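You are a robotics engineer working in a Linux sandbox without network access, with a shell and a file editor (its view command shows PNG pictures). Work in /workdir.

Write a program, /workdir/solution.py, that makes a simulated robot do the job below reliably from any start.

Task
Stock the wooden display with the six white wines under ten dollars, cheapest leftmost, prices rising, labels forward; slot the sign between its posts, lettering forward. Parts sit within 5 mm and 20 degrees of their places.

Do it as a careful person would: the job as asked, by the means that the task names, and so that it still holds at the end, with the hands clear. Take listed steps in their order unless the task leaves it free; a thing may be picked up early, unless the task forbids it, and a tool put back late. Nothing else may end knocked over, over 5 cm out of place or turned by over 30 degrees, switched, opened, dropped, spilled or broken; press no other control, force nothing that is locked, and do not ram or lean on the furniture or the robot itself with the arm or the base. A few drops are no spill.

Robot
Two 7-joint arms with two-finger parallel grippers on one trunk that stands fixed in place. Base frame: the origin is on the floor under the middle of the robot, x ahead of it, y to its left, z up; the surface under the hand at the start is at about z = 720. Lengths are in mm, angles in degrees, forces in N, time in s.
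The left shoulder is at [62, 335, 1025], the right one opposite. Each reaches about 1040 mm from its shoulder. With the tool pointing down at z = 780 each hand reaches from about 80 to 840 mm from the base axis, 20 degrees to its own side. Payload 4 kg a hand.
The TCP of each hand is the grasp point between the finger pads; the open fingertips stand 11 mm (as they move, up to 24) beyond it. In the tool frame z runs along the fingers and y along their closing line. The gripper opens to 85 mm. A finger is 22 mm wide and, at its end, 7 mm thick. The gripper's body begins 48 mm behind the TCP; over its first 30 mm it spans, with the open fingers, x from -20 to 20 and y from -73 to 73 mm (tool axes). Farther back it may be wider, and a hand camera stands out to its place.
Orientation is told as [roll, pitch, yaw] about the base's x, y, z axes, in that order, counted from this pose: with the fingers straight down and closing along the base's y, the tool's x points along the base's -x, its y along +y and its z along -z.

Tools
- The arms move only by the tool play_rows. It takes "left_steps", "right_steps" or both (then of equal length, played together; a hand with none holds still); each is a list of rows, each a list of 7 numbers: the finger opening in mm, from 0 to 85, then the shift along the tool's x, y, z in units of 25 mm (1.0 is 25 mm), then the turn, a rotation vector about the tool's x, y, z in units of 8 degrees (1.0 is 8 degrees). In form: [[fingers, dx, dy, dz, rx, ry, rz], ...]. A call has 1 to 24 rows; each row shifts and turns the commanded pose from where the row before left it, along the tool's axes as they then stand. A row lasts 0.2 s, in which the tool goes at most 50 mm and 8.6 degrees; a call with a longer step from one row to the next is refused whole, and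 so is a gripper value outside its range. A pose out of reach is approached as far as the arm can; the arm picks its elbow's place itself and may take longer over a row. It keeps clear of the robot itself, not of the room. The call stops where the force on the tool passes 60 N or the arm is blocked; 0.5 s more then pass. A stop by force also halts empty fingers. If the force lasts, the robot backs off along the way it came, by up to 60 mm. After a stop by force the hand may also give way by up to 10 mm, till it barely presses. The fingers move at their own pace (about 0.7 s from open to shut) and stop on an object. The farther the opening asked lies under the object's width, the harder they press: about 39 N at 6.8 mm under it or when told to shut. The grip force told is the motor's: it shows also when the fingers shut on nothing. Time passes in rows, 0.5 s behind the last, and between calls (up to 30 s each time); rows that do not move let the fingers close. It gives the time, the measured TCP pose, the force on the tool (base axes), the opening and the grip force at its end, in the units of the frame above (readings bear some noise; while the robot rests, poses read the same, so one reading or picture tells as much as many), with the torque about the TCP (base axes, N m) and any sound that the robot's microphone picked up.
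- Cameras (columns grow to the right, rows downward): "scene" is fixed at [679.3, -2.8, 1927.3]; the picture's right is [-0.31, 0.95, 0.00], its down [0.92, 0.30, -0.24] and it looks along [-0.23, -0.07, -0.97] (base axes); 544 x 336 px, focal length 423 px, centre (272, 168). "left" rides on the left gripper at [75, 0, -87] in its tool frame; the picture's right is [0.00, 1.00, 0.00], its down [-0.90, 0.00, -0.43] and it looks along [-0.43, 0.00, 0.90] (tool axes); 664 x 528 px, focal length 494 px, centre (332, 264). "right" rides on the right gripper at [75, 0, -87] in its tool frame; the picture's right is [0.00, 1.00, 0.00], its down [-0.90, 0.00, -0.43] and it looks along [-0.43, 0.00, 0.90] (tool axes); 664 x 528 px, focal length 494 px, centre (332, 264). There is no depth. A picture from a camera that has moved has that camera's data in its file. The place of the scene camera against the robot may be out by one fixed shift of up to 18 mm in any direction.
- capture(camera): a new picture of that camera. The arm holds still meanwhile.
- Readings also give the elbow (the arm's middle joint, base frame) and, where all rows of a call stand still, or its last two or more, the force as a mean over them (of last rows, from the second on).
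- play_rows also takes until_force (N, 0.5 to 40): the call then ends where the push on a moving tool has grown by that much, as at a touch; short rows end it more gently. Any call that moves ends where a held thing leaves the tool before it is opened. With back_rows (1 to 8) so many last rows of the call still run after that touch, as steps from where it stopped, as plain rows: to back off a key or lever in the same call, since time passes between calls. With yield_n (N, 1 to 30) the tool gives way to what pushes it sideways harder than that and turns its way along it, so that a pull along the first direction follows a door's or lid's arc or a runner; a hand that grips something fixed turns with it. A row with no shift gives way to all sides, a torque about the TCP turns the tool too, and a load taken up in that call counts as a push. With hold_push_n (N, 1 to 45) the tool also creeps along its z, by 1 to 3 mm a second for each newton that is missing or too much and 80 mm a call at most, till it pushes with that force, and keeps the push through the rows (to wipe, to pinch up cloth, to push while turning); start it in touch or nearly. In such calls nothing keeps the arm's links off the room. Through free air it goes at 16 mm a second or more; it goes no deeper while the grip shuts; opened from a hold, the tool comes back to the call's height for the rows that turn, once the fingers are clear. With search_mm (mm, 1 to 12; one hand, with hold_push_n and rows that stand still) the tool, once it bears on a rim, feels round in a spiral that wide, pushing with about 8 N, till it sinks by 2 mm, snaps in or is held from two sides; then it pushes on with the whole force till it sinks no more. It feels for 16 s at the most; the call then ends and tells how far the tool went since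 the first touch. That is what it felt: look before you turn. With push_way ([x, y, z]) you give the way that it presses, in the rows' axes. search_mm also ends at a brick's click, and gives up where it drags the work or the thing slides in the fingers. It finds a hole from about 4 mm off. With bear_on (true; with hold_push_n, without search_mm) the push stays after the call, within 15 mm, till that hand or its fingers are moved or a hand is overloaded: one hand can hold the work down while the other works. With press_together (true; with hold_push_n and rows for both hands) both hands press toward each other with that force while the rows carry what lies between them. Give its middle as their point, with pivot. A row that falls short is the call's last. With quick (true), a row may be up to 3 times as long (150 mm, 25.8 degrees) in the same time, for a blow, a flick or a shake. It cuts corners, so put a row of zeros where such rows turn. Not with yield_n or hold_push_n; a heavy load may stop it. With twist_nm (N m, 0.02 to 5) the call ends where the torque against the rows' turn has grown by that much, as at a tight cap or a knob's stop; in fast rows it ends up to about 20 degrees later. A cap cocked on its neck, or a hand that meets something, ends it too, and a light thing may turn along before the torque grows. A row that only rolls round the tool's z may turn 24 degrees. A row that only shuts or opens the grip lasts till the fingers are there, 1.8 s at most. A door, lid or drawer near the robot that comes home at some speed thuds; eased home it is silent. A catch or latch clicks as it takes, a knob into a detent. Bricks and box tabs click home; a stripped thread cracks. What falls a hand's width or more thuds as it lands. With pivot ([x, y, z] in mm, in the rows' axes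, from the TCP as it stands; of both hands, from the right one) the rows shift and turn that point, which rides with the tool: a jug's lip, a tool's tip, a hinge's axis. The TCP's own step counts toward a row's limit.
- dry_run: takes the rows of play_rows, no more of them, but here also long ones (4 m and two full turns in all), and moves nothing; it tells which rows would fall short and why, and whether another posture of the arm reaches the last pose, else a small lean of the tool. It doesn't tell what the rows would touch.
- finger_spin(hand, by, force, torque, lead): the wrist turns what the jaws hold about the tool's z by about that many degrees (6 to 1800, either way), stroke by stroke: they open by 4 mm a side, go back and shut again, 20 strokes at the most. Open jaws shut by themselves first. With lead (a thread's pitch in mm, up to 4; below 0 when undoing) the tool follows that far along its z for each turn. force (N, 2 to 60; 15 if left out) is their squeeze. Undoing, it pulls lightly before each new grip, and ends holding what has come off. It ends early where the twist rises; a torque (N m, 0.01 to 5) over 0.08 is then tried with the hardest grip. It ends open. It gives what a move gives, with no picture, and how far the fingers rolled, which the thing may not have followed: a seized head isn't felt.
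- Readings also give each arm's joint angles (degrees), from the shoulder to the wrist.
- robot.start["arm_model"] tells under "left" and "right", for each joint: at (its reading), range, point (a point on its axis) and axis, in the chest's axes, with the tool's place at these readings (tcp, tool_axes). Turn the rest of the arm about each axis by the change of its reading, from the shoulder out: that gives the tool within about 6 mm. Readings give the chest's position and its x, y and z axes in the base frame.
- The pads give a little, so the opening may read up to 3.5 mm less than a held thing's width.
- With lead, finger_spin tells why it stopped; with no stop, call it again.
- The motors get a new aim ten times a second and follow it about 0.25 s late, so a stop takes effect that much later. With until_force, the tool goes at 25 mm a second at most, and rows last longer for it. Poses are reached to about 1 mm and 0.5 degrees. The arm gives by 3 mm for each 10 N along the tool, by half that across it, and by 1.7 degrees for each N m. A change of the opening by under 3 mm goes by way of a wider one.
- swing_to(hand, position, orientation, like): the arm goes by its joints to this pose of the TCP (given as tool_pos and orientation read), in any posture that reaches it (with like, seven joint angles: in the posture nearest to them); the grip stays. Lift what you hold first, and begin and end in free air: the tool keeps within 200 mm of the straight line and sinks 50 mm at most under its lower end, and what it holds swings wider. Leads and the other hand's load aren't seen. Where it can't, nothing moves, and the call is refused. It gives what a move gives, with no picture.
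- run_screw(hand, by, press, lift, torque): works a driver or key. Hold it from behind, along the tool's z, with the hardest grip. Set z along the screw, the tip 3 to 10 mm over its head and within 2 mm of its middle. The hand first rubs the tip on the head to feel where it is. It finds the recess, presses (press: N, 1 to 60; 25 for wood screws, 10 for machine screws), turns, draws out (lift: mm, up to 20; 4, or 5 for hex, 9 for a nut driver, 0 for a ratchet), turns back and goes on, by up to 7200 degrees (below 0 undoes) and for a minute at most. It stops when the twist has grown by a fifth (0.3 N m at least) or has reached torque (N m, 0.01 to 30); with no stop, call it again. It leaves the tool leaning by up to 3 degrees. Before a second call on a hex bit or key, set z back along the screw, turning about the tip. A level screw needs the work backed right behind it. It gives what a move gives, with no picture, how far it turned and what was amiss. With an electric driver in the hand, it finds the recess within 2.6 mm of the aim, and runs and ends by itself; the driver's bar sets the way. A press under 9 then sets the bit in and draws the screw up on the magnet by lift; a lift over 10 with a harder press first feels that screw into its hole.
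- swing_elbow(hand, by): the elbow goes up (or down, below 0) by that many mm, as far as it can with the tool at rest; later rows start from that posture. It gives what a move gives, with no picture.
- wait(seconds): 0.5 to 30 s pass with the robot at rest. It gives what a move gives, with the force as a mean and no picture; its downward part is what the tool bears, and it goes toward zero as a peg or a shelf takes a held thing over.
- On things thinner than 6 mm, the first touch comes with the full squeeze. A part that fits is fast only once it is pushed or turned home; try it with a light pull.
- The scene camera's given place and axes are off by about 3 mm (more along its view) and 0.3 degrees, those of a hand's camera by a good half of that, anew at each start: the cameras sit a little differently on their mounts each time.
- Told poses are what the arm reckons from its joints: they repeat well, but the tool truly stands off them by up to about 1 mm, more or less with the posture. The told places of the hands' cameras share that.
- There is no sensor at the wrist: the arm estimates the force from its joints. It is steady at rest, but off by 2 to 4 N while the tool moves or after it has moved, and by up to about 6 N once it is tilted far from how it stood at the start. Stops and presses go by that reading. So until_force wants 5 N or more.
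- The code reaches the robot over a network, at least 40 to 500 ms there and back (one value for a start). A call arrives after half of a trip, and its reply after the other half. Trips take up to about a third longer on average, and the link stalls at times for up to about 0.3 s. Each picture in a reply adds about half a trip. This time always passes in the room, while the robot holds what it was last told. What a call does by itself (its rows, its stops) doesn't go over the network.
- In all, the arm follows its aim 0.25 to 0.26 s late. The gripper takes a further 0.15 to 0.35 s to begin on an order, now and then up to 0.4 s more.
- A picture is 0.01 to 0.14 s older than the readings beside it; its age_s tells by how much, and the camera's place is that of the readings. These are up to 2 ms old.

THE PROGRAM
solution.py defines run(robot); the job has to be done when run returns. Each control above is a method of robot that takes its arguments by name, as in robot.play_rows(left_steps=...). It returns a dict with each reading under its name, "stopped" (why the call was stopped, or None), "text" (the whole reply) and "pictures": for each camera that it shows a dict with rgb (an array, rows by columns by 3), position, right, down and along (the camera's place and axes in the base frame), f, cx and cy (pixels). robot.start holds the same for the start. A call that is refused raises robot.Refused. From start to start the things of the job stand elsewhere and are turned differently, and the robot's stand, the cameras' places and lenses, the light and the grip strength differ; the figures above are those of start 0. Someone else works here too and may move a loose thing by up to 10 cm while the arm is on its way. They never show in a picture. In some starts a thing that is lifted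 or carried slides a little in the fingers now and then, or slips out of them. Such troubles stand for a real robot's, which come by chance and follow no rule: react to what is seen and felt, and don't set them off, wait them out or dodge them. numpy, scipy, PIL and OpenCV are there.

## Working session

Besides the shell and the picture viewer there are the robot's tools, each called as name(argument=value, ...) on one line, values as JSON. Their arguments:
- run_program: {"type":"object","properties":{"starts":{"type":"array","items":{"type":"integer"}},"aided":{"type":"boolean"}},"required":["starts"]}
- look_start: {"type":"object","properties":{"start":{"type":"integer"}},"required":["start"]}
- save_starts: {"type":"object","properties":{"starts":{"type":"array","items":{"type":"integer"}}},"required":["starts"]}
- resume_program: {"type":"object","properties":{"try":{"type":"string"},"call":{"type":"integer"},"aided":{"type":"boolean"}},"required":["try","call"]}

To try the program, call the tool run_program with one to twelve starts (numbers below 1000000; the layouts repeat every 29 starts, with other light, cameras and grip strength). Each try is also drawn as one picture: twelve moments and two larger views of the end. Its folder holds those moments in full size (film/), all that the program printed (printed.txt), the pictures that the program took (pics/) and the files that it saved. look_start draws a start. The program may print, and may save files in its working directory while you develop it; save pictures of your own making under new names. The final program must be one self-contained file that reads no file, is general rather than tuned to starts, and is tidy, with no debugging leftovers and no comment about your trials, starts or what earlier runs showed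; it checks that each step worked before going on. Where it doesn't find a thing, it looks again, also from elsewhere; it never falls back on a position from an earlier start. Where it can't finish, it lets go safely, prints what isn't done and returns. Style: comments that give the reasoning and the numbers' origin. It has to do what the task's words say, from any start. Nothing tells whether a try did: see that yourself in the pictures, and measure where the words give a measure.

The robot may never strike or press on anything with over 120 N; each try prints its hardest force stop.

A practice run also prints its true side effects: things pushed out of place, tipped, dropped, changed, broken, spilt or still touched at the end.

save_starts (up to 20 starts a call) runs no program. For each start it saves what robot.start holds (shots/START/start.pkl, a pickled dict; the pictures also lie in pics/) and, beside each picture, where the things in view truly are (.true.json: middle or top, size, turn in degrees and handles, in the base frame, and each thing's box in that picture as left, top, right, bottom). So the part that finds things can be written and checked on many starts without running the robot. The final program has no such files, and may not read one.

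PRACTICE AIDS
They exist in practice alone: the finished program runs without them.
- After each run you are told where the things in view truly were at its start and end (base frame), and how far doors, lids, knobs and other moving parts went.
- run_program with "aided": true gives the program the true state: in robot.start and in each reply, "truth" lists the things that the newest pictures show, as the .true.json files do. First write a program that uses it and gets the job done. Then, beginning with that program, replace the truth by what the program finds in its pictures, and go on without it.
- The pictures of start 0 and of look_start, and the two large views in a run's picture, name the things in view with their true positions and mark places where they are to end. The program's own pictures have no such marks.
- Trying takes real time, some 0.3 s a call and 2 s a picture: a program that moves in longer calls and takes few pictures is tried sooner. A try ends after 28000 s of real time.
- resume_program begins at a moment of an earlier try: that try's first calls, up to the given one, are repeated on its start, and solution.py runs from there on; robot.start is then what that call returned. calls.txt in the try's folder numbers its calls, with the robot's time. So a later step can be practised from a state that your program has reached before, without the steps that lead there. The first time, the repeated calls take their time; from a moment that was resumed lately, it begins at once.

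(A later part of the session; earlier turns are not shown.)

```bash
cd /workdir && cat src/42_bottle.py src/44_survey.py src/50_sign.py
```

```text
# ---------------------------------------------------------------------------------------------
# What a picture tells of a bottle
# ---------------------------------------------------------------------------------------------

# One half of the string that carries the tag, from the knot to the back of the neck: degrees from
# the label, distance from the axis, height over the foot. Unlike the label it shows from above.
STRING = np.array([(0, 38, 200.5), (15, 34.5, 204), (45, 29.5, 209), (75, 23, 216),
                   (105, 19, 221), (180, 17, 228)])
FACINGS = np.arange(-180.0, 180.0, 2.0)

# The tags' handwriting, traced from them: each character's width and its pen stroke as x, y, x,
# y, ... in tenths of a millimetre, y downward. The pen is 23 wide; every price is 32.5 mm long.
PEN_STROKES = {
    "$": (87, [65, 17, 34, 21, 20, 37, 67, 77, 64, 87, 28, 103, 12, 87, 30, 104, 59, 4]),
    ".": (34, [11, 90, 16, 96]),
    "0": (69, [47, 14, 27, 27, 9, 72, 22, 95, 43, 85, 63, 37, 58, 17, 47, 14]),
    "1": (40, [27, 16, 11, 93]),
    "2": (81, [24, 25, 46, 14, 62, 25, 51, 51, 7, 87, 17, 94, 61, 86]),
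    "3": (74, [22, 20, 45, 13, 60, 25, 34, 52, 56, 68, 46, 90, 22, 96, 8, 85]),
    "4": (76, [40, 13, 20, 37, 12, 57, 20, 65, 58, 63, 61, 38, 45, 96]),
    "5": (69, [64, 12, 32, 16, 20, 39, 53, 71, 37, 91, 19, 96, 0, 87]),
    "6": (76, [53, 13, 25, 40, 3, 82, 20, 95, 43, 87, 60, 66, 34, 48]),
    "7": (65, [21, 15, 55, 16, 60, 25, 17, 94]),
    "8": (82, [17, 32, 43, 14, 70, 17, 71, 30, 13, 83, 30, 96, 56, 83, 58, 72, 16, 32]),
    "9": (71, [50, 58, 26, 58, 14, 43, 27, 19, 48, 13, 56, 38, 41, 93])}


def clear_of_neck(picture, foot, points):
    """Whether the camera sees these points of a bottle's shoulder past its neck."""
    rays = (picture.eye - points) / (picture.eye - points)[..., 2:]
    offsets, slopes = (points - foot)[..., :2], rays[..., :2]
    rise = -np.sum(offsets * slopes, -1) / np.maximum(np.sum(slopes ** 2, -1), 1e-6)
    rise = np.clip(rise, 0, foot[2] + BOTTLE_HEIGHT - points[..., 2])
    return picture.shows(points) & (norm(offsets + rise[..., None] * slopes) > 17.5)


def string_scores(picture, foot):
    """For each of FACINGS, how much of a thin white line runs where the string then would."""
    angles = np.arange(6.0, 110.0, 4.0)
    radii, heights = (np.interp(angles, STRING[:, 0], STRING[:, k])[:, None] for k in (1, 2))
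    around = FACINGS[:, None, None] + np.array([angles, -angles])
    points = foot + radii * level(around) + heights * UP
    across = unit(np.cross(np.gradient(points, axis=2), points - picture.eye))
    # The glass lets hardly any blue through, so the string stands out most in the weakest colour.
    tones = picture.tones(points + np.array([-2.6, -0.6, 0.6, 2.6])[:, None, None, None, None] * across)
    tones = tones.min(-1)
    ridge = np.maximum(tones[1], tones[2]) - np.maximum(tones[0], tones[3])
    return np.mean(np.clip(ridge / 0.3, 0, 1) * clear_of_neck(picture, foot, points), (1, 2))


def find_facing(sights):
    """Bearing of the label, and by how much it beats every bearing over 30 degrees from it.

    A bottle's string leads by about 0.5 in each picture, anything else by under 0.2 in all.
    """
    scores = sum(string_scores(sight.picture, sight.foot) for sight in sights)
    scores = ndimage.gaussian_filter1d(scores, 1.0, mode="wrap")
    facing = FACINGS[np.argmax(scores)]
    return facing, scores.max() - scores[abs(wrap(FACINGS - facing)) > 30].max()


def is_white(sights):
    """Light passes through a white wine: its shoulder has over half of the picture's brightness,
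    a red wine's under a third."""
    shares = []
    for sight in sights:
        points = sight.foot + 29 * level(FACINGS) + 203 * UP
        points = points[clear_of_neck(sight.picture, sight.foot, points)]
        shares += list(sight.picture.colours(points)[:, 1] / sight.picture.brightness)
    return np.median(shares) > 0.41


def written(text):
    """The text as ink, at four pixels a millimetre."""
    starts = np.cumsum([0] + [PEN_STROKES[character][0] for character in text])
    scale = 325 / starts[-1]
    ink = np.zeros((300, 700), np.uint8)
    for start, character in zip(starts, text):
        points = np.reshape(PEN_STROKES[character][1], (-1, 2)) + [start - starts[-1] / 2, -55]
        points = np.rint(points * scale * [2, 2.1] + [350, 150]).astype(np.int32)
        cv2.polylines(ink, [points], False, 255, round(46 * scale))
    return cv2.resize(np.float32(ink), (140, 60), interpolation=cv2.INTER_AREA)


def read_price(picture, foot, facing):
    """The price in cents and how sure that is, or (None, 0).

    The tag is redrawn as seen from the front. A guess is written out, stretched onto the ink and
    improved digit by digit. It is the surer, the worse the next best reading fits than itself.
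    """
    middle, right, up, _ = tag_frame(foot, facing)
    points = (middle + np.arange(-28, 28, 0.25)[:, None] * right
              + np.arange(22, -18, -0.25)[:, None, None] * up)
    grey = picture.colours(points).mean(-1)
    paper = cv2.morphologyEx(cv2.GaussianBlur(grey, None, 1.0), cv2.MORPH_CLOSE, np.ones((25, 25)))
    ink = np.float32(np.clip((paper - grey) / (paper + 10), 0, 1) * picture.shows(points))
    fits = {}

    def misfit(text, warp):
        if text not in fits:
            try:
                pattern = cv2.GaussianBlur(written(text), None, 1.2)
                likeness, warp = cv2.findTransformECC(pattern, ink, warp.copy(), cv2.MOTION_AFFINE,
                                                      (3, 20, 1e-4), None, 3)
            except cv2.error:           # nothing like it there
                likeness = 0.0
            fits[text] = (1 - likeness, warp)
        return fits[text][0]

    for text in ("$8.88", "$18.88"):
        match = cv2.matchTemplate(ink, cv2.GaussianBlur(written(text), None, 3), cv2.TM_CCOEFF_NORMED)
        x, y = cv2.minMaxLoc(match)[3]
        warp = np.float32([[1, 0, x], [0, 1, y]])
        for place in [k for k, character in enumerate(text) if character.isdigit()] * 2:
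            text = min((text[:place] + digit + text[place + 1:] for digit in "0123456789"),
                       key=lambda guess: misfit(guess, warp))
            warp = fits[text][1]
    best, second = sorted(fits, key=lambda text: fits[text][0])[:2]
    if fits[best][0] > 0.2:
        return None, 0.0
    return int(best[1:].replace(".", "")), fits[second][0] / fits[best][0] - 1


def find_sink(picture, top, heading):
    """How far the cap of a held bottle lies under that top; good to 3 mm.

    Only a part of the disc may show, and then it looks much the same whether it has sunk or come
    nearer. But the neck stays near the pads' middle, so only small shifts are tried.
    """
    sinks, shifts = np.arange(-5.0, 40.0, 0.5), np.linspace(-2.5, 2.5, 11)
    offsets = (-sinks[:, None, None, None] * UP + shifts[:, None, None] * level(heading)
               + np.linspace(-1.5, 1.5, 7)[:, None] * level(heading + 90))
    spokes = level(np.arange(0.0, 360.0, 8.0))
    points = top + offsets[..., None, :] + DISC_RADIUS * spokes
    step = picture.tones(points + 0.35 * spokes) - picture.tones(points - 0.35 * spokes)
    step -= 0.5 * step.mean(-1, keepdims=True)
    shown = picture.shows(points, 6)
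    score = norm(np.sum(step * shown[..., None], -2)) / (shown.sum(-1) + 8)
    return sinks[np.argmax(score.max((1, 2)))]


# ---------------------------------------------------------------------------------------------
# Putting the table together from many pictures
# ---------------------------------------------------------------------------------------------

@dataclass(eq=False)
class Sight:
    """A circle's middle in one picture. Its place follows the camera's calibration."""
    picture: Picture
    pixel: np.ndarray
    height: float
    score: float
    clean: bool                         # most of its edge lies on a circle of the right size

    @property
    def place(self):
        return self.picture.on_level(self.pixel, self.height)

    @property
    def foot(self):
        return self.place - BOTTLE_HEIGHT * UP


def circle_sights(picture, height, radius):
    """True circles score over 0.5, but so do many in a carpet. A glint may spoil the fine fit."""
    sights = []
    for rough, score in find_circles(picture, height, radius, 0.45):
        centre, found_radius, share = fit_circle(picture, rough, radius)
        clean = share > 0.55 and abs(found_radius / radius - 1) < 0.13
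        if picture.shows(rough):
            pixel = picture.pixels(centre if clean else rough)
            sights.append(Sight(picture, pixel, height, score, clean))
    return sights


def cap_sights(picture, world):
    """Of bottles on the table, and of those in pockets, which stand a little higher."""
    sights = circle_sights(picture, CAP_Z, DISC_RADIUS)
    for sight in sights:
        if world.off_display(picture.on_level(sight.pixel, POCKET_FLOOR_Z + BOTTLE_HEIGHT)) == 0:
            sight.height = POCKET_FLOOR_Z + BOTTLE_HEIGHT
    return sights


def group_sights(sights):
    """Sights that fall on the same place, at most one of each picture in a group. Cameras that
    are not yet calibrated disagree by up to 8 mm."""
    sights = sorted(sights, key=lambda sight: -sight.score)
    places = np.reshape([sight.place for sight in sights], (-1, 3))
    groups, free = [], np.ones(len(sights), bool)
    while free.any():
        group = {}
        for k in np.flatnonzero(free & (norm(places - places[np.argmax(free)]) < 10)):
            group.setdefault(sights[k].picture, sights[k])
            free[k] = False
        groups.append(list(group.values()))
    return groups


def middle_of(sights):
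    return np.median([sight.place for sight in sights], axis=0)


def find_display(sights):
    """Its frame and the sights of each pocket, or None: both end pockets and three more in line."""
    best, places = None, np.reshape([sight.place for sight in sights], (-1, 3))
    for first, last in itertools.combinations(places, 2):
        if abs(norm(first - last) - 2 * pocket_left(0)) > 8:
            continue
        # The front is the long side that faces the robot.
        frame = Frame((first + last) / 2 * [1, 1, 0], bearing(first - last) % 180 - 90)
        pockets = frame.at(0, pocket_left(np.arange(POCKET_COUNT)), RIM_Z)
        near = norm(pockets[:, None] - places) < 9
        if near.any(1).sum() >= POCKET_COUNT - 1 and (best is None or near.sum() > best[1].sum()):
            best = frame, near
    return best and (best[0], [list(itertools.compress(sights, row)) for row in best[1]])


def calibrate(mounts, display, pockets, caps):
    """Corrects the cameras' mounts and the display's place, so that all the sights agree.

    A mount is off by about 1.5 mm (more along the view) and 0.15 degrees; a sight by 0.5 mm.
    """
    def misfits(values):
        for mount, corrected in zip(mounts, values[3:].reshape(-1, 6)):
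            mount[:] = corrected
        display.origin[:2], display.yaw = values[:2], values[2]
        errors = [sight.place - display.at(0, pocket_left(index), RIM_Z)
                  for index, group in enumerate(pockets) for sight in group]
        for group in caps:
            places = np.array([sight.place for sight in group])
            errors += list(places - places.mean(0))
        usual = np.tile([1.5, 1.5, 2.5, 0.15, 0.15, 0.15], len(mounts))
        return np.r_[np.ravel(errors) / 0.5, values[3:] / usual]

    start = np.r_[display.origin[:2], display.yaw, np.ravel(mounts)]
    misfits(optimize.least_squares(misfits, start, loss="soft_l1", f_scale=2).x)


def find_caps(pictures, sights):
    """The sights of each bottle's cap: at least half of the pictures that show the place agree
    on it, and a tag's string lies under it."""
    caps = []
    for group in group_sights(sights):
        top = middle_of(group)
        if (len(group) >= sum(picture.shows(top, 12) for picture in pictures) / 2
                and all(norm((middle_of(cap) - top)[:2]) > 60 for cap in caps)
                and find_facing(group)[1] > 0.25):
            caps.append(group)
    return caps


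def outline_contrast(picture, sign):
    """How much darker it is just inside the sign's outline than just outside, summed along it."""
    corners = np.array(list(itertools.product((-0.5, 0.5), (-0.5, 0.5), (0, 1))))
    corners = sign.at(*(corners * [SIGN_THICKNESS, SIGN_LENGTH, SIGN_HEIGHT]).T)
    outline = cv2.convexHull(np.float32(picture.pixels(corners)))[:, 0]
    sides = np.roll(outline, -1, 0) - outline
    pixels = outline + np.linspace(0.05, 0.95, 25)[:, None, None] * sides
    outward = unit(sides[:, ::-1] * [1, -1]) * np.array([0.6, 1.8])[:, None, None, None]
    step = sample(picture.log, pixels + outward) - sample(picture.log, pixels - outward)
    weights = picture.has(pixels) * np.sqrt(norm(sides))
    return np.sum(np.clip(step.mean((0, -1)), -0.2, 1.0) * weights)


def fit_sign(pictures, sign):
    """The frame near this one whose outline is the clearest. Whole grids of shifts and turns are
    tried, each finer than the last: a plain climb would stick on the stand's edge or a shadow."""
    pictures = [picture for picture in pictures if picture.shows(sign.at(0, [-150, 0, 150])).any()]
    for scale in (1, 0.3, 0.1):
        steps = scale * np.linspace(-1, 1, 13)
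        for backs, lefts, turns in ((12 * steps, [0], 3 * steps[::2]), ([0], 24 * steps, [0])):
            frames = [Frame(sign.at(back, left), sign.yaw + turn)
                      for back, left, turn in itertools.product(backs, lefts, turns)]
            sign = max(frames, key=lambda frame: sum(outline_contrast(p, frame) for p in pictures))
    return sign


def find_sign(pictures, display):
    """The sign upright in its stand, or None. All pictures are laid over each other at the height
    of its top edge, where it then makes a dark bar with the lighter table on both sides."""
    cell, half = 3.0, 60
    backs, lefts = np.arange(-450, 330, cell), np.arange(-WALL_SIDE, WALL_SIDE, cell)
    points = display.at(backs[:, None], lefts, SIGN_STAND_Z + SIGN_HEIGHT - 5)
    shown = np.array([picture.shows(points) for picture in pictures])
    light = np.array([picture.colours(points)[..., 1] / picture.brightness for picture in pictures])
    light = np.float32((np.sum(np.minimum(light, 0.8) * shown, 0) + 0.08) / (shown.sum(0) + 0.1))
    # The robot's trunk, the wall's shadow and the table's far edge make dark bars too.
    on_table = (points[..., 0] > 240) & (abs(lefts) < 400) & (abs(backs + 70) < 300)[:, None]
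    best = (0.0, None)
    for turn in np.arange(-90.0, 90.0, 2.0):
        kernel = np.zeros((2 * half + 1,) * 2, np.float32)
        ends = np.rint(half + np.outer([1, -1], level(turn + 90)[1::-1]) * SIGN_LENGTH / 2 / cell)
        cv2.line(kernel, *ends.astype(int).tolist(), 1)
        line = cv2.filter2D(light, -1, kernel / kernel.sum())
        aside = np.rint(level(turn)[:2] * 25 / cell).astype(int)
        beside = np.minimum(np.roll(line, aside, (0, 1)), np.roll(line, -aside, (0, 1)))
        score = (beside - line) * on_table
        if score.max() > best[0]:
            middle = points.reshape(-1, 3)[score.argmax()] - (SIGN_HEIGHT - 5) * UP
            best = (score.max(), Frame(middle, display.yaw + turn))
    SCORE.append(best)
    return fit_sign(pictures, best[1]) if best[0] > 0.15 else None
SCORE=[]

def find_lettering(picture, middle, axes):
    """The sign's middle and axes, slid and turned in its own plane to where the picture shows the
    thin white frame round its lettering (308.4 x 82.7 mm); or None if it shows no such frame."""
    cell, centre = 0.5, middle + axes @ [-SIGN_THICKNESS / 2, 0, SIGN_HEIGHT / 2]
    lefts, ups = np.arange(-200, 200, cell), np.arange(-120, 120, cell)
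    points = centre + lefts[:, None] * axes[:, 1] + ups[:, None, None] * axes[:, 2]
    lines = cv2.morphologyEx(picture.tones(points).mean(-1), cv2.MORPH_TOPHAT, np.ones((11, 11)))
    lines = np.float32(np.tanh(lines) * picture.shows(points))
    frame = np.array([(-1, -1), (1, -1), (1, 1), (-1, 1)]) * [154.2, 41.35] / cell
    matches = []
    for pitch in np.arange(-12, 12.1, 0.25):
        turn = Rotation.from_euler("x", pitch, degrees=True).as_matrix()
        pattern = np.zeros((341, 661), np.uint8)
        corners = np.int32(16 * (frame @ turn[1:, 1:].T + [330, 170]))      # in 1/16 of a cell
        cv2.polylines(pattern, [corners], True, 255, 2, cv2.LINE_AA, 4)
        match = cv2.matchTemplate(lines, np.float32(pattern / pattern.sum()), cv2.TM_CCORR)
        _, score, _, (column, row) = cv2.minMaxLoc(match)
        matches.append((score, points[row + 170, column + 330], axes @ turn))
    score, centre, axes = max(matches, key=lambda found: found[0])
    if score < 0.25:                    # the frame scores about 0.6, other things under 0.15
        return None
    return centre - axes @ [-SIGN_THICKNESS / 2, 0, SIGN_HEIGHT / 2], axes


# ---------------------------------------------------------------------------------------------
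# Planning the sign's move
# ---------------------------------------------------------------------------------------------

SIGN_GRIP = SIGN_HEIGHT - 12.0          # the pads lie on the board, the tilted palm just over it
SIGN_OPENING = 40.0
SLOT_END = 171.0                        # from the display's middle: 1 mm of play at each end
ENTRY_PITCH, ENTRY_DEPTH = 4.0, 12.0    # one corner is that deep while the other is as far above
ENTRY_OUT = SLOT_END - 6.0              # the middle of the slot's opening, which is 13 mm long
HOVER_Z = POST_TOP_Z + ENTRY_DEPTH


@dataclass
class SignGrip:
    """How the sign sits in a hand: the middle of its lower edge and its axes, in tool axes."""
    arm: Arm
    pose: np.ndarray                    # of the tool, at the sign's stand
    middle: np.ndarray
    axes: np.ndarray
    lean: float                         # toward the robot over the slot, where the reach needs it

    def sign_at(self, pose):
        return pose[:3] + tool_axes(pose) @ self.middle, tool_axes(pose) @ self.axes

    def seen(self, pose, middle, axes):
        self.middle, self.axes = (middle - pose[:3]) @ tool_axes(pose), tool_axes(pose).T @ axes

    def pose_with(self, middle, axes):
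        tool = axes @ self.axes.T
        return pose_from_axes(middle - tool @ self.middle, tool)

    def pose_for(self, back, out, height, pitch):
        """Tool pose that has the sign's lower corner on the arm's own side at that place of the
        display's frame, and the other end raised by the pitch. The deeper, the less it may lean."""
        display, end = self.arm.world.display, self.arm.outward
        lean = self.lean * np.interp(POST_TOP_Z - height, [ENTRY_DEPTH, 45], [1, 0.25])
        turn = Rotation.from_euler("xy", [-end * pitch, -lean], degrees=True).as_matrix()
        axes = display.axes @ turn
        corner = display.at(back, end * out, height)
        return self.pose_with(corner - end * SIGN_LENGTH / 2 * axes[:, 1], axes)

    def way_up(self):
        """Out of the stand, up in front of the bottles, over them and to well before the posts."""
        over_caps = POCKET_FLOOR_Z + BOTTLE_HEIGHT + 45
        return [shifted(self.pose, 130 * UP), self.pose_for(-90, SIGN_LENGTH / 2, over_caps, 0),
                self.pose_for(POST_BACK - 45, ENTRY_OUT, HOVER_Z, ENTRY_PITCH)]

    def way_in(self):
        return [self.pose_for(POST_BACK, ENTRY_OUT, HOVER_Z, ENTRY_PITCH),
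                self.pose_for(POST_BACK, SLOT_END, POST_TOP_Z - ENTRY_DEPTH, 0),
                self.pose_for(POST_BACK, SIGN_LENGTH / 2, SLOT_FLOOR_Z, 0)]


def sign_grips(world, arms):
    """Grips of the top edge, over the sign's weight, the best first.

    The fingers must lie in the sign's plane. They are tilted along it, away from the arm's side:
    the more so, the lower the wrist stays at the posts, and the more it is twisted at the stand.
    """
    found = []
    for arm, tilt, lean in itertools.product(arms, np.arange(0.0, 52.0, 3.0), (0.0, 4.0, 8.0, 12.0)):
        pose = make_pose(world.sign.at(0, 0, SIGN_GRIP), world.sign.yaw - 90 * arm.outward, tilt)
        to_tool = tool_axes(pose).T
        grip = SignGrip(arm, pose, to_tool @ (-SIGN_GRIP * UP), to_tool @ world.sign.axes, lean)
        poses = densify([backed_off(pose, APPROACH), pose] + grip.way_up() + grip.way_in(), 20, 5)
        room, ease = arm.margins(poses, arm.obstacles(world.sign, arm.other.home()), SIGN_OPENING)
        if room.min() > 8:
            found.append((min(ease.min(), 8) + min(room.min(), 30) / 4 - lean / 3 - tilt / 50, grip))
    return [grip for _, grip in sorted(found, key=lambda option: -option[0])]
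```

```bash
cd /workdir && cat src/60_eyes.py src/70_carry.py
```

```text
# ---------------------------------------------------------------------------------------------
# Looking
# ---------------------------------------------------------------------------------------------

@dataclass
class Overview:
    """A picture of the fixed camera, with the balls that cover the arms in it."""
    picture: Picture
    centres: np.ndarray
    radii: np.ndarray

    def shows(self, point):
        sight = unit(self.picture.eye - point)
        past_arms = (norm(np.cross(self.centres - point, sight)) - self.radii).min()
        return past_arms > 40 and self.picture.shows(point, 15)

    def patch(self, point):
        """The fine pattern round the point, which the arms' soft shadows hardly change."""
        span = np.linspace(-32, 32, 17)
        tones = self.picture.tones(point + span[:, None] * level(0.0) + span[:, None, None] * level(90.0))
        return unit((tones - cv2.GaussianBlur(tones, None, 4)).ravel())


class Eyes:
    """Finds the things, and notices when they are no longer where they were."""

    def __init__(self, robot, world, arms):
        self.robot, self.world, self.arms = robot, world, arms
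        self.mounts = {camera: np.zeros(6) for camera in (*SIDES, "scene")}
        self.calibrated = False
        self.overviews, self.moved_before = [], {}
        self.chance = np.random.default_rng(0)

    def picture(self, camera, opening):
        data = self.robot.capture(camera=camera)["pictures"][camera]
        return Picture(data, self.mounts[camera], opening)

    def take_overview(self):
        centres, radii = [], []
        for arm in self.arms:
            balls = arm_balls(arm.shoulder, arm.pose, OPEN)
            centres += [*balls[0], arm.reading("elbow"), (arm.reading("elbow") + arm.shoulder) / 2]
            radii += [*balls[1], ELBOW_RADIUS, 110]
        self.overviews.append(Overview(self.picture("scene", np.inf), np.array(centres), np.array(radii)))

    def note_own_move(self, bottle):
        self.moved_before[bottle] = len(self.overviews)

    def check_unmoved(self):
        """Compares each neck and each end of the sign with the last overview that showed it.

        A patch matches its earlier self by over 0.65, and one 20 mm or more away by under 0.45.
        """
        self.take_overview()
        *earlier, now = self.overviews
        marks = [(bottle, bottle.foot + 275 * UP, self.moved_before.get(bottle, 0))
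                 for bottle in self.world.bottles]
        marks += [("the sign", end, 0) for end in self.world.sign.at(0, [-160, 160], SIGN_HEIGHT)]
        for thing, point, since in marks:
            before = [overview for overview in earlier[since:] if overview.shows(point)]
            if before and now.shows(point) and now.patch(point) @ before[-1].patch(point) < 0.55:
                raise Trouble("%s seems to have been moved" % thing)

    def look_round(self, scatter):
        """Pictures from the SURVEY's views. The right arm begins: no wall is on its side."""
        pictures, pockets, found = [], [], None
        for arm in self.arms[::-1]:
            for x, outward, z, heading, slant in SURVEY:
                eye = [x, self.world.middle + arm.outward * outward, z]
                eye += self.chance.uniform(-scatter, scatter, 3)
                if arm.go(camera_pose(eye, arm.outward * heading, slant)):
                    pictures.append(self.picture(arm.side, OPEN))
                    if not self.calibrated:
                        rims = circle_sights(pictures[-1], RIM_Z, POCKET_RADIUS)
                        pockets += [sight for sight in rims if sight.clean]
                        found = find_display(pockets)
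                        self.world.display = found and found[0]
            arm.park()
        if self.world.display is None:
            raise Trouble("the display is not to be seen")
        sights = [sight for picture in pictures for sight in cap_sights(picture, self.world)]
        caps = find_caps(pictures, sights)
        if not self.calibrated:
            calibrate([self.mounts[side] for side in SIDES], *found, caps)
            self.calibrated = True
        bottles = [Bottle(middle_of(cap) - BOTTLE_HEIGHT * UP, find_facing(cap)[0], is_white(cap))
                   for cap in caps]
        return bottles, find_sign(pictures, self.world.display)

    def survey(self):
        """Finds everything anew. Every survey after the first looks from slightly other places."""
        world = self.world
        for arm in self.arms:
            arm.park()
        world.in_doubt, scatter = True, 25 if self.overviews else 0
        for _ in range(2):
            self.overviews, self.moved_before = [], {}
            self.take_overview()
            (bottles, sign), scatter = self.look_round(scatter), 25
            if len(bottles) >= max(len(world.bottles), POCKET_COUNT) and sign is not None:
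                break
        if sign is None:
            raise Trouble("the sign is not to be seen upright in its stand")
        for k, new in enumerate(bottles):
            for old in world.bottles:
                if norm(old.foot[:2] - new.foot[:2]) < 30:      # too near to be another bottle
                    old.foot, old.facing, bottles[k] = new.foot, new.facing, old
        world.bottles, world.sign, world.in_doubt = bottles, sign, False
        world.note_table()

    def look_closely(self, arm, bottle):
        """Corrects the bottle's place from just over it. Returns the shift and the turn."""
        picture = self.picture(arm.side, arm.opening)
        sights = [sight for sight in circle_sights(picture, bottle.top[2], DISC_RADIUS)
                  if sight.score > 0.55 and norm(sight.foot - bottle.foot) < 25]
        if not sights:
            raise Trouble("%s is not there" % bottle)
        shift = sights[0].foot - bottle.foot
        facing, lead = find_facing(sights[:1])
        turn = wrap(facing - bottle.facing) if lead > 0.15 else 0.0
        # What was known and what is seen now are each good to 2 mm: small differences are split.
        bottle.foot = bottle.foot + (shift / 2 if norm(shift) < 4 else shift)
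        bottle.facing += turn
        return norm(shift), abs(turn)

    def read_tag(self, bottle, views):
        """Tries up to four views, 60 mm or more apart, until the price is beyond doubt."""
        tried = []
        for _, arm, pose in views:
            if len(tried) < 4 and all(norm(pose[:3] - other[:3]) > 60 for other in tried):
                tried.append(pose)
                arm.other.park()
                self.check_unmoved()
                if arm.go(pose):
                    picture = self.picture(arm.side, OPEN)
                    price, sureness = read_price(picture, bottle.foot, bottle.facing)
                    if sureness > 0.3:  # right readings reach over 0.7, wrong ones under 0.1
                        bottle.price = price
                        return
        bottle.tag_tried = True


# ---------------------------------------------------------------------------------------------
# Handling a bottle
# ---------------------------------------------------------------------------------------------

class BottleHandler:
    """Carries out one Move. The bottle may slide down in the fingers, so its sink is tracked."""

    LEG = 10                            # waypoints, about 100 mm, between two looks at the hold

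    def __init__(self, eyes, bottle, move):
        self.eyes, self.world, self.bottle, self.move = eyes, eyes.world, bottle, move
        self.arm = move.arm
        self.sink, self.reached = 0.0, 0
        self.foot_in_tool = self.empty_force = None

    @property
    def foot(self):
        return self.arm.pose[:3] + tool_axes(self.arm.pose) @ self.foot_in_tool - self.sink * UP

    @property
    def gripped(self):
        return abs(self.arm.reading("finger_gap") - NECK_WIDTH) < 7

    @property
    def hanging(self):
        return self.empty_force[2] - self.arm.reading("ft_force")[2] > BOTTLE_WEIGHT / 2

    def come_over(self):
        """Brings the open hand to the bottle. False if the move has to be planned anew."""
        self.arm.other.park()
        self.eyes.check_unmoved()
        if not self.arm.go(backed_off(self.move.grip, APPROACH), NECK_OPENING):
            self.bottle.failed_grips.append((self.arm, self.move.grip))
            return False
        shift, turn = self.eyes.look_closely(self.arm, self.bottle)
        self.eyes.check_unmoved()
        return shift < 4 and turn < 8

    def take(self):
        arm = self.arm
        grip = np.r_[self.bottle.foot + GRIP_HEIGHT * UP, self.move.grip[3:]]
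        if arm.follow([grip], CARRY_PACE, until_force=TOUCH):
            self.bottle.failed_grips.append((arm, grip))
            raise Trouble("the hand touched something on its way to %s" % self.bottle)
        arm.set_fingers(0)
        if not self.gripped:
            raise Trouble("the fingers missed %s" % self.bottle)
        self.foot_in_tool = (self.bottle.foot - arm.pose[:3]) @ tool_axes(arm.pose)
        self.foot_in_tool[1] = 0        # the fingers have centred it
        self.empty_force = arm.reading("ft_force")

    def look_at_sink(self):
        pose = self.arm.pose
        top = pose[:3] + (BOTTLE_HEIGHT - GRIP_HEIGHT) * UP
        self.sink = max(find_sink(self.eyes.picture(self.arm.side, 40), top, pose[3]) + 1, 0)

    def hold_at(self, height):
        """Makes sure that the bottle hangs in the hand, with its foot at that height.

        One that has slipped down onto the table is safe there, and is left for a fresh grip.
        One that has landed on the display may stand on an edge, so it is lifted again.
        """
        if not self.hanging:
            self.arm.rest()
        if not self.gripped or (not self.hanging and self.world.off_display(self.foot) > BODY_RADIUS):
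            raise Trouble("%s slipped in the fingers" % self.bottle)
        self.look_at_sink()
        if height - self.foot[2] > 4 or not self.hanging:
            self.arm.follow([shifted(self.arm.pose, max(height - self.foot[2], 8) * UP)], LIFT_PACE)
        if not self.hanging:
            raise Trouble("%s doesn't come up" % self.bottle)

    def carry_to(self, last):
        """Along the planned way, forth or back, to that waypoint. A touch stops the arm, and so
        does the loss of the weight, before the hand can drag a slipped bottle over."""
        way, false_stops = self.move.carry, 0
        while True:
            self.hold_at(way[self.reached, 2] - GRIP_HEIGHT)
            if self.reached == last:
                return
            leg = np.arange(self.reached, last + np.sign(last - self.reached), np.sign(last - self.reached))
            leg = leg[:self.LEG + 1]
            before = self.arm.reading("ft_force")
            stopped = self.arm.follow(shifted(way[leg[1:]], self.sink * UP), CARRY_PACE, until_force=TOUCH)
            misses = norm(way[leg, :2] - self.arm.pose[:2]) + abs(wrap(way[leg, 3] - self.arm.pose[3]))
            self.reached = leg[np.argmin(misses)] if stopped else leg[-1]
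            if stopped and self.hanging:
                self.arm.rest()
                false_stops += 1
                if false_stops > 8 or norm((self.arm.reading("ft_force") - before)[:2]) > TOUCH:
                    raise Trouble("%s met something on its way" % self.bottle)

    def hops(self):
        """Places to try, the likeliest first: a pocket takes the bottle from up to 3 mm off, and
        a bottle that has slid may also have swung, which the pads allow only along the heading."""
        rows, columns = np.mgrid[-6:7, -6:7].reshape(2, -1)
        along, across = 4.0 * columns + 2.0 * (rows % 2), 3.5 * rows
        order = np.argsort(np.hypot(along / (2 + 0.6 * self.sink), across / 2), kind="stable")
        order = np.r_[order[:7], order[:25]]
        heading = self.arm.pose[3]
        return along[order, None] * level(heading) + across[order, None] * level(heading + 90)

    def lower(self, depth):
        self.arm.follow([shifted(self.arm.pose, -depth * UP)], FINE_PACE, until_force=TOUCH)

    def stand_at(self, goal):
        """Lowers the bottle till it touches. Over a pocket, a touch 22 mm too soon is its rim."""
        for hop in self.hops():
            self.arm.follow([shifted(self.arm.pose, (goal + hop - self.foot) * [1, 1, 0])], FINE_PACE)
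            self.lower(self.foot[2] - goal[2] + 18)
            if self.foot[2] > goal[2] + 13:
                self.look_at_sink()
            if self.foot[2] < goal[2] + 13 and self.gripped:
                return
            self.arm.follow([shifted(self.arm.pose, 8 * UP)], LIFT_PACE)
            self.hold_at(RIM_Z + 8)
        raise Trouble("%s doesn't go into its place" % self.bottle)

    def deliver(self):
        """Lifts, carries and stands the bottle; if that fails, stands it where it came from."""
        start = self.bottle.foot
        try:
            lift = self.move.carry[0, 2] - self.arm.pose[2]
            self.arm.follow([shifted(self.arm.pose, lift * UP)], LIFT_PACE)
            self.carry_to(len(self.move.carry) - 1)
            self.stand_at(self.move.goal)
            self.bottle.foot, self.bottle.facing = self.move.goal, self.move.facing
        except Trouble:
            try:
                if self.gripped and self.hanging:
                    self.carry_to(0)
                    self.stand_at(start)
            finally:
                if self.gripped and self.hanging:
                    self.lower(80)
                self.bottle.foot = np.r_[self.foot[:2], start[2]]
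            raise

    def run(self):
        if not self.come_over():
            return
        try:
            self.take()
            self.deliver()
        finally:
            self.arm.let_go(NECK_OPENING)
            self.eyes.note_own_move(self.bottle)
        self.bottle.tag_tried = False
        self.eyes.look_closely(self.arm, self.bottle)


# ---------------------------------------------------------------------------------------------
# Handling the sign
# ---------------------------------------------------------------------------------------------

class SignHandler:
    """One hand slots the sign, the other hand's camera watches.

    A touch at the sign's end turns it between the pads before the arm feels anything, so every
    step is judged by a picture.
    """

    def __init__(self, eyes, grip):
        self.eyes, self.world, self.grip = eyes, eyes.world, grip
        self.arm, self.watcher = grip.arm, grip.arm.other
        self.views = slot_views(self.watcher, grip.way_up()[-1:] + grip.way_in())

    @property
    def gripped(self):
        return abs(self.arm.reading("finger_gap") - SIGN_THICKNESS) < 3.5

    def next_view(self):
        """Takes the watching camera to the best of the views that are left."""
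        while self.views:
            pose = self.views[0][2]
            self.views = [view for view in self.views if norm(view[2][:3] - pose[:3]) > 40]
            if self.watcher.go(pose):
                return
        raise Trouble("no view of the sign's lettering is left")

    def watch(self, middle, axes):
        """The sign's middle and axes, near the expected ones; from up to three places."""
        for attempt in range(3):
            if attempt:
                self.next_view()
            found = find_lettering(self.eyes.picture(self.watcher.side, OPEN), middle, axes)
            if found is not None:
                return found
        raise Trouble("the sign's lettering is not to be seen from the front")

    def corner_heights(self):
        """Of the corner on the arm's side and of the other one. It also corrects the grip."""
        if not self.gripped:
            raise Trouble("the sign slipped out of the fingers")
        middle, axes = self.watch(*self.grip.sign_at(self.arm.pose))
        self.grip.seen(self.arm.pose, middle, axes)
        return middle[2] + np.array([1, -1]) * self.arm.outward * SIGN_LENGTH / 2 * axes[2, 1]

    def step(self, *place):
        self.arm.follow([self.grip.pose_for(*place)], FINE_PACE, until_force=TOUCH)
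        return self.corner_heights()

    def try_slots(self, back, press):
        """Corner first, since a level sign has only 1 mm of play. With the near corner in its
        slot and pressed to that slot's end, the far corner is sure to be over its own slot."""
        inside = POST_TOP_Z - ENTRY_DEPTH
        entered = POST_TOP_Z - ENTRY_DEPTH / 2
        self.arm.follow([self.grip.pose_for(back, ENTRY_OUT, HOVER_Z, ENTRY_PITCH)], FINE_PACE)
        self.corner_heights()
        if self.step(back, ENTRY_OUT, inside, ENTRY_PITCH)[0] > entered:
            return False
        self.step(back, SLOT_END + press, inside, ENTRY_PITCH)
        if self.step(back, SLOT_END + press, inside, 0).max() > entered:
            return False
        self.step(POST_BACK, SIGN_LENGTH / 2, POST_TOP_Z - 35, 0)
        for _ in range(3):              # the slots' sides may rub enough to stop the arm early
            if self.step(POST_BACK, SIGN_LENGTH / 2, SLOT_FLOOR_Z - 3, 0).max() < SLOT_FLOOR_Z + 5:
                return True
        return False

    def draw_out(self):
        lowest = self.corner_heights().min()
        self.arm.follow([shifted(self.arm.pose, max(HOVER_Z - lowest, 0) * UP)], FINE_PACE)
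        self.corner_heights()

    def put_back(self, stand):
        self.arm.follow([shifted(self.arm.pose, max(POST_TOP_Z + 25 + SIGN_GRIP - self.arm.pose[2], 0) * UP)], FINE_PACE)
        self.watcher.park()
        over_stand = self.grip.pose_with(stand.at(0, 0, 40), stand.axes)
        self.arm.follow(self.grip.way_up()[::-1] + [over_stand], CARRY_PACE)
        self.arm.follow([shifted(over_stand, -42 * UP)], FINE_PACE, until_force=TOUCH)

    def slot(self):
        if self.arm.follow(self.grip.way_up(), CARRY_PACE):
            raise Trouble("the sign didn't get to the posts")
        self.next_view()
        self.corner_heights()
        # The slots leave 2.5 mm on each side of the board, so these offsets cover 7 mm either way.
        for attempt, offset in enumerate((0, 2.5, -2.5, 0, 5, -5)):
            if self.try_slots(POST_BACK + offset, 1.5 + attempt / 2):
                return
            self.draw_out()
        raise Trouble("the sign doesn't go into its slots")

    def run(self):
        """False if the hand finds no way to this grip."""
        arm, world, stand = self.arm, self.world, self.world.sign
        self.watcher.park()
        if not self.views or not arm.go(backed_off(self.grip.pose, APPROACH), SIGN_OPENING):
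            return False
        self.eyes.check_unmoved()
        try:
            if arm.follow([self.grip.pose], CARRY_PACE, until_force=TOUCH):
                raise Trouble("the hand touched something on its way to the sign")
            arm.set_fingers(0)
            if not self.gripped:
                raise Trouble("the fingers missed the sign")
            try:
                self.slot()
            except Trouble:
                if self.gripped:
                    self.put_back(stand)
                raise
        finally:
            arm.let_go(SIGN_OPENING)
        world.sign = Frame(world.display.at(POST_BACK, 0, SLOT_FLOOR_Z), world.display.yaw)
        middle, axes = self.watch(world.sign.origin, world.sign.axes)
        if norm(middle - world.sign.origin) > 5 or abs(axes[2, 1]) > 0.03:
            raise Trouble("the sign doesn't sit home in its slots")
        return True
```

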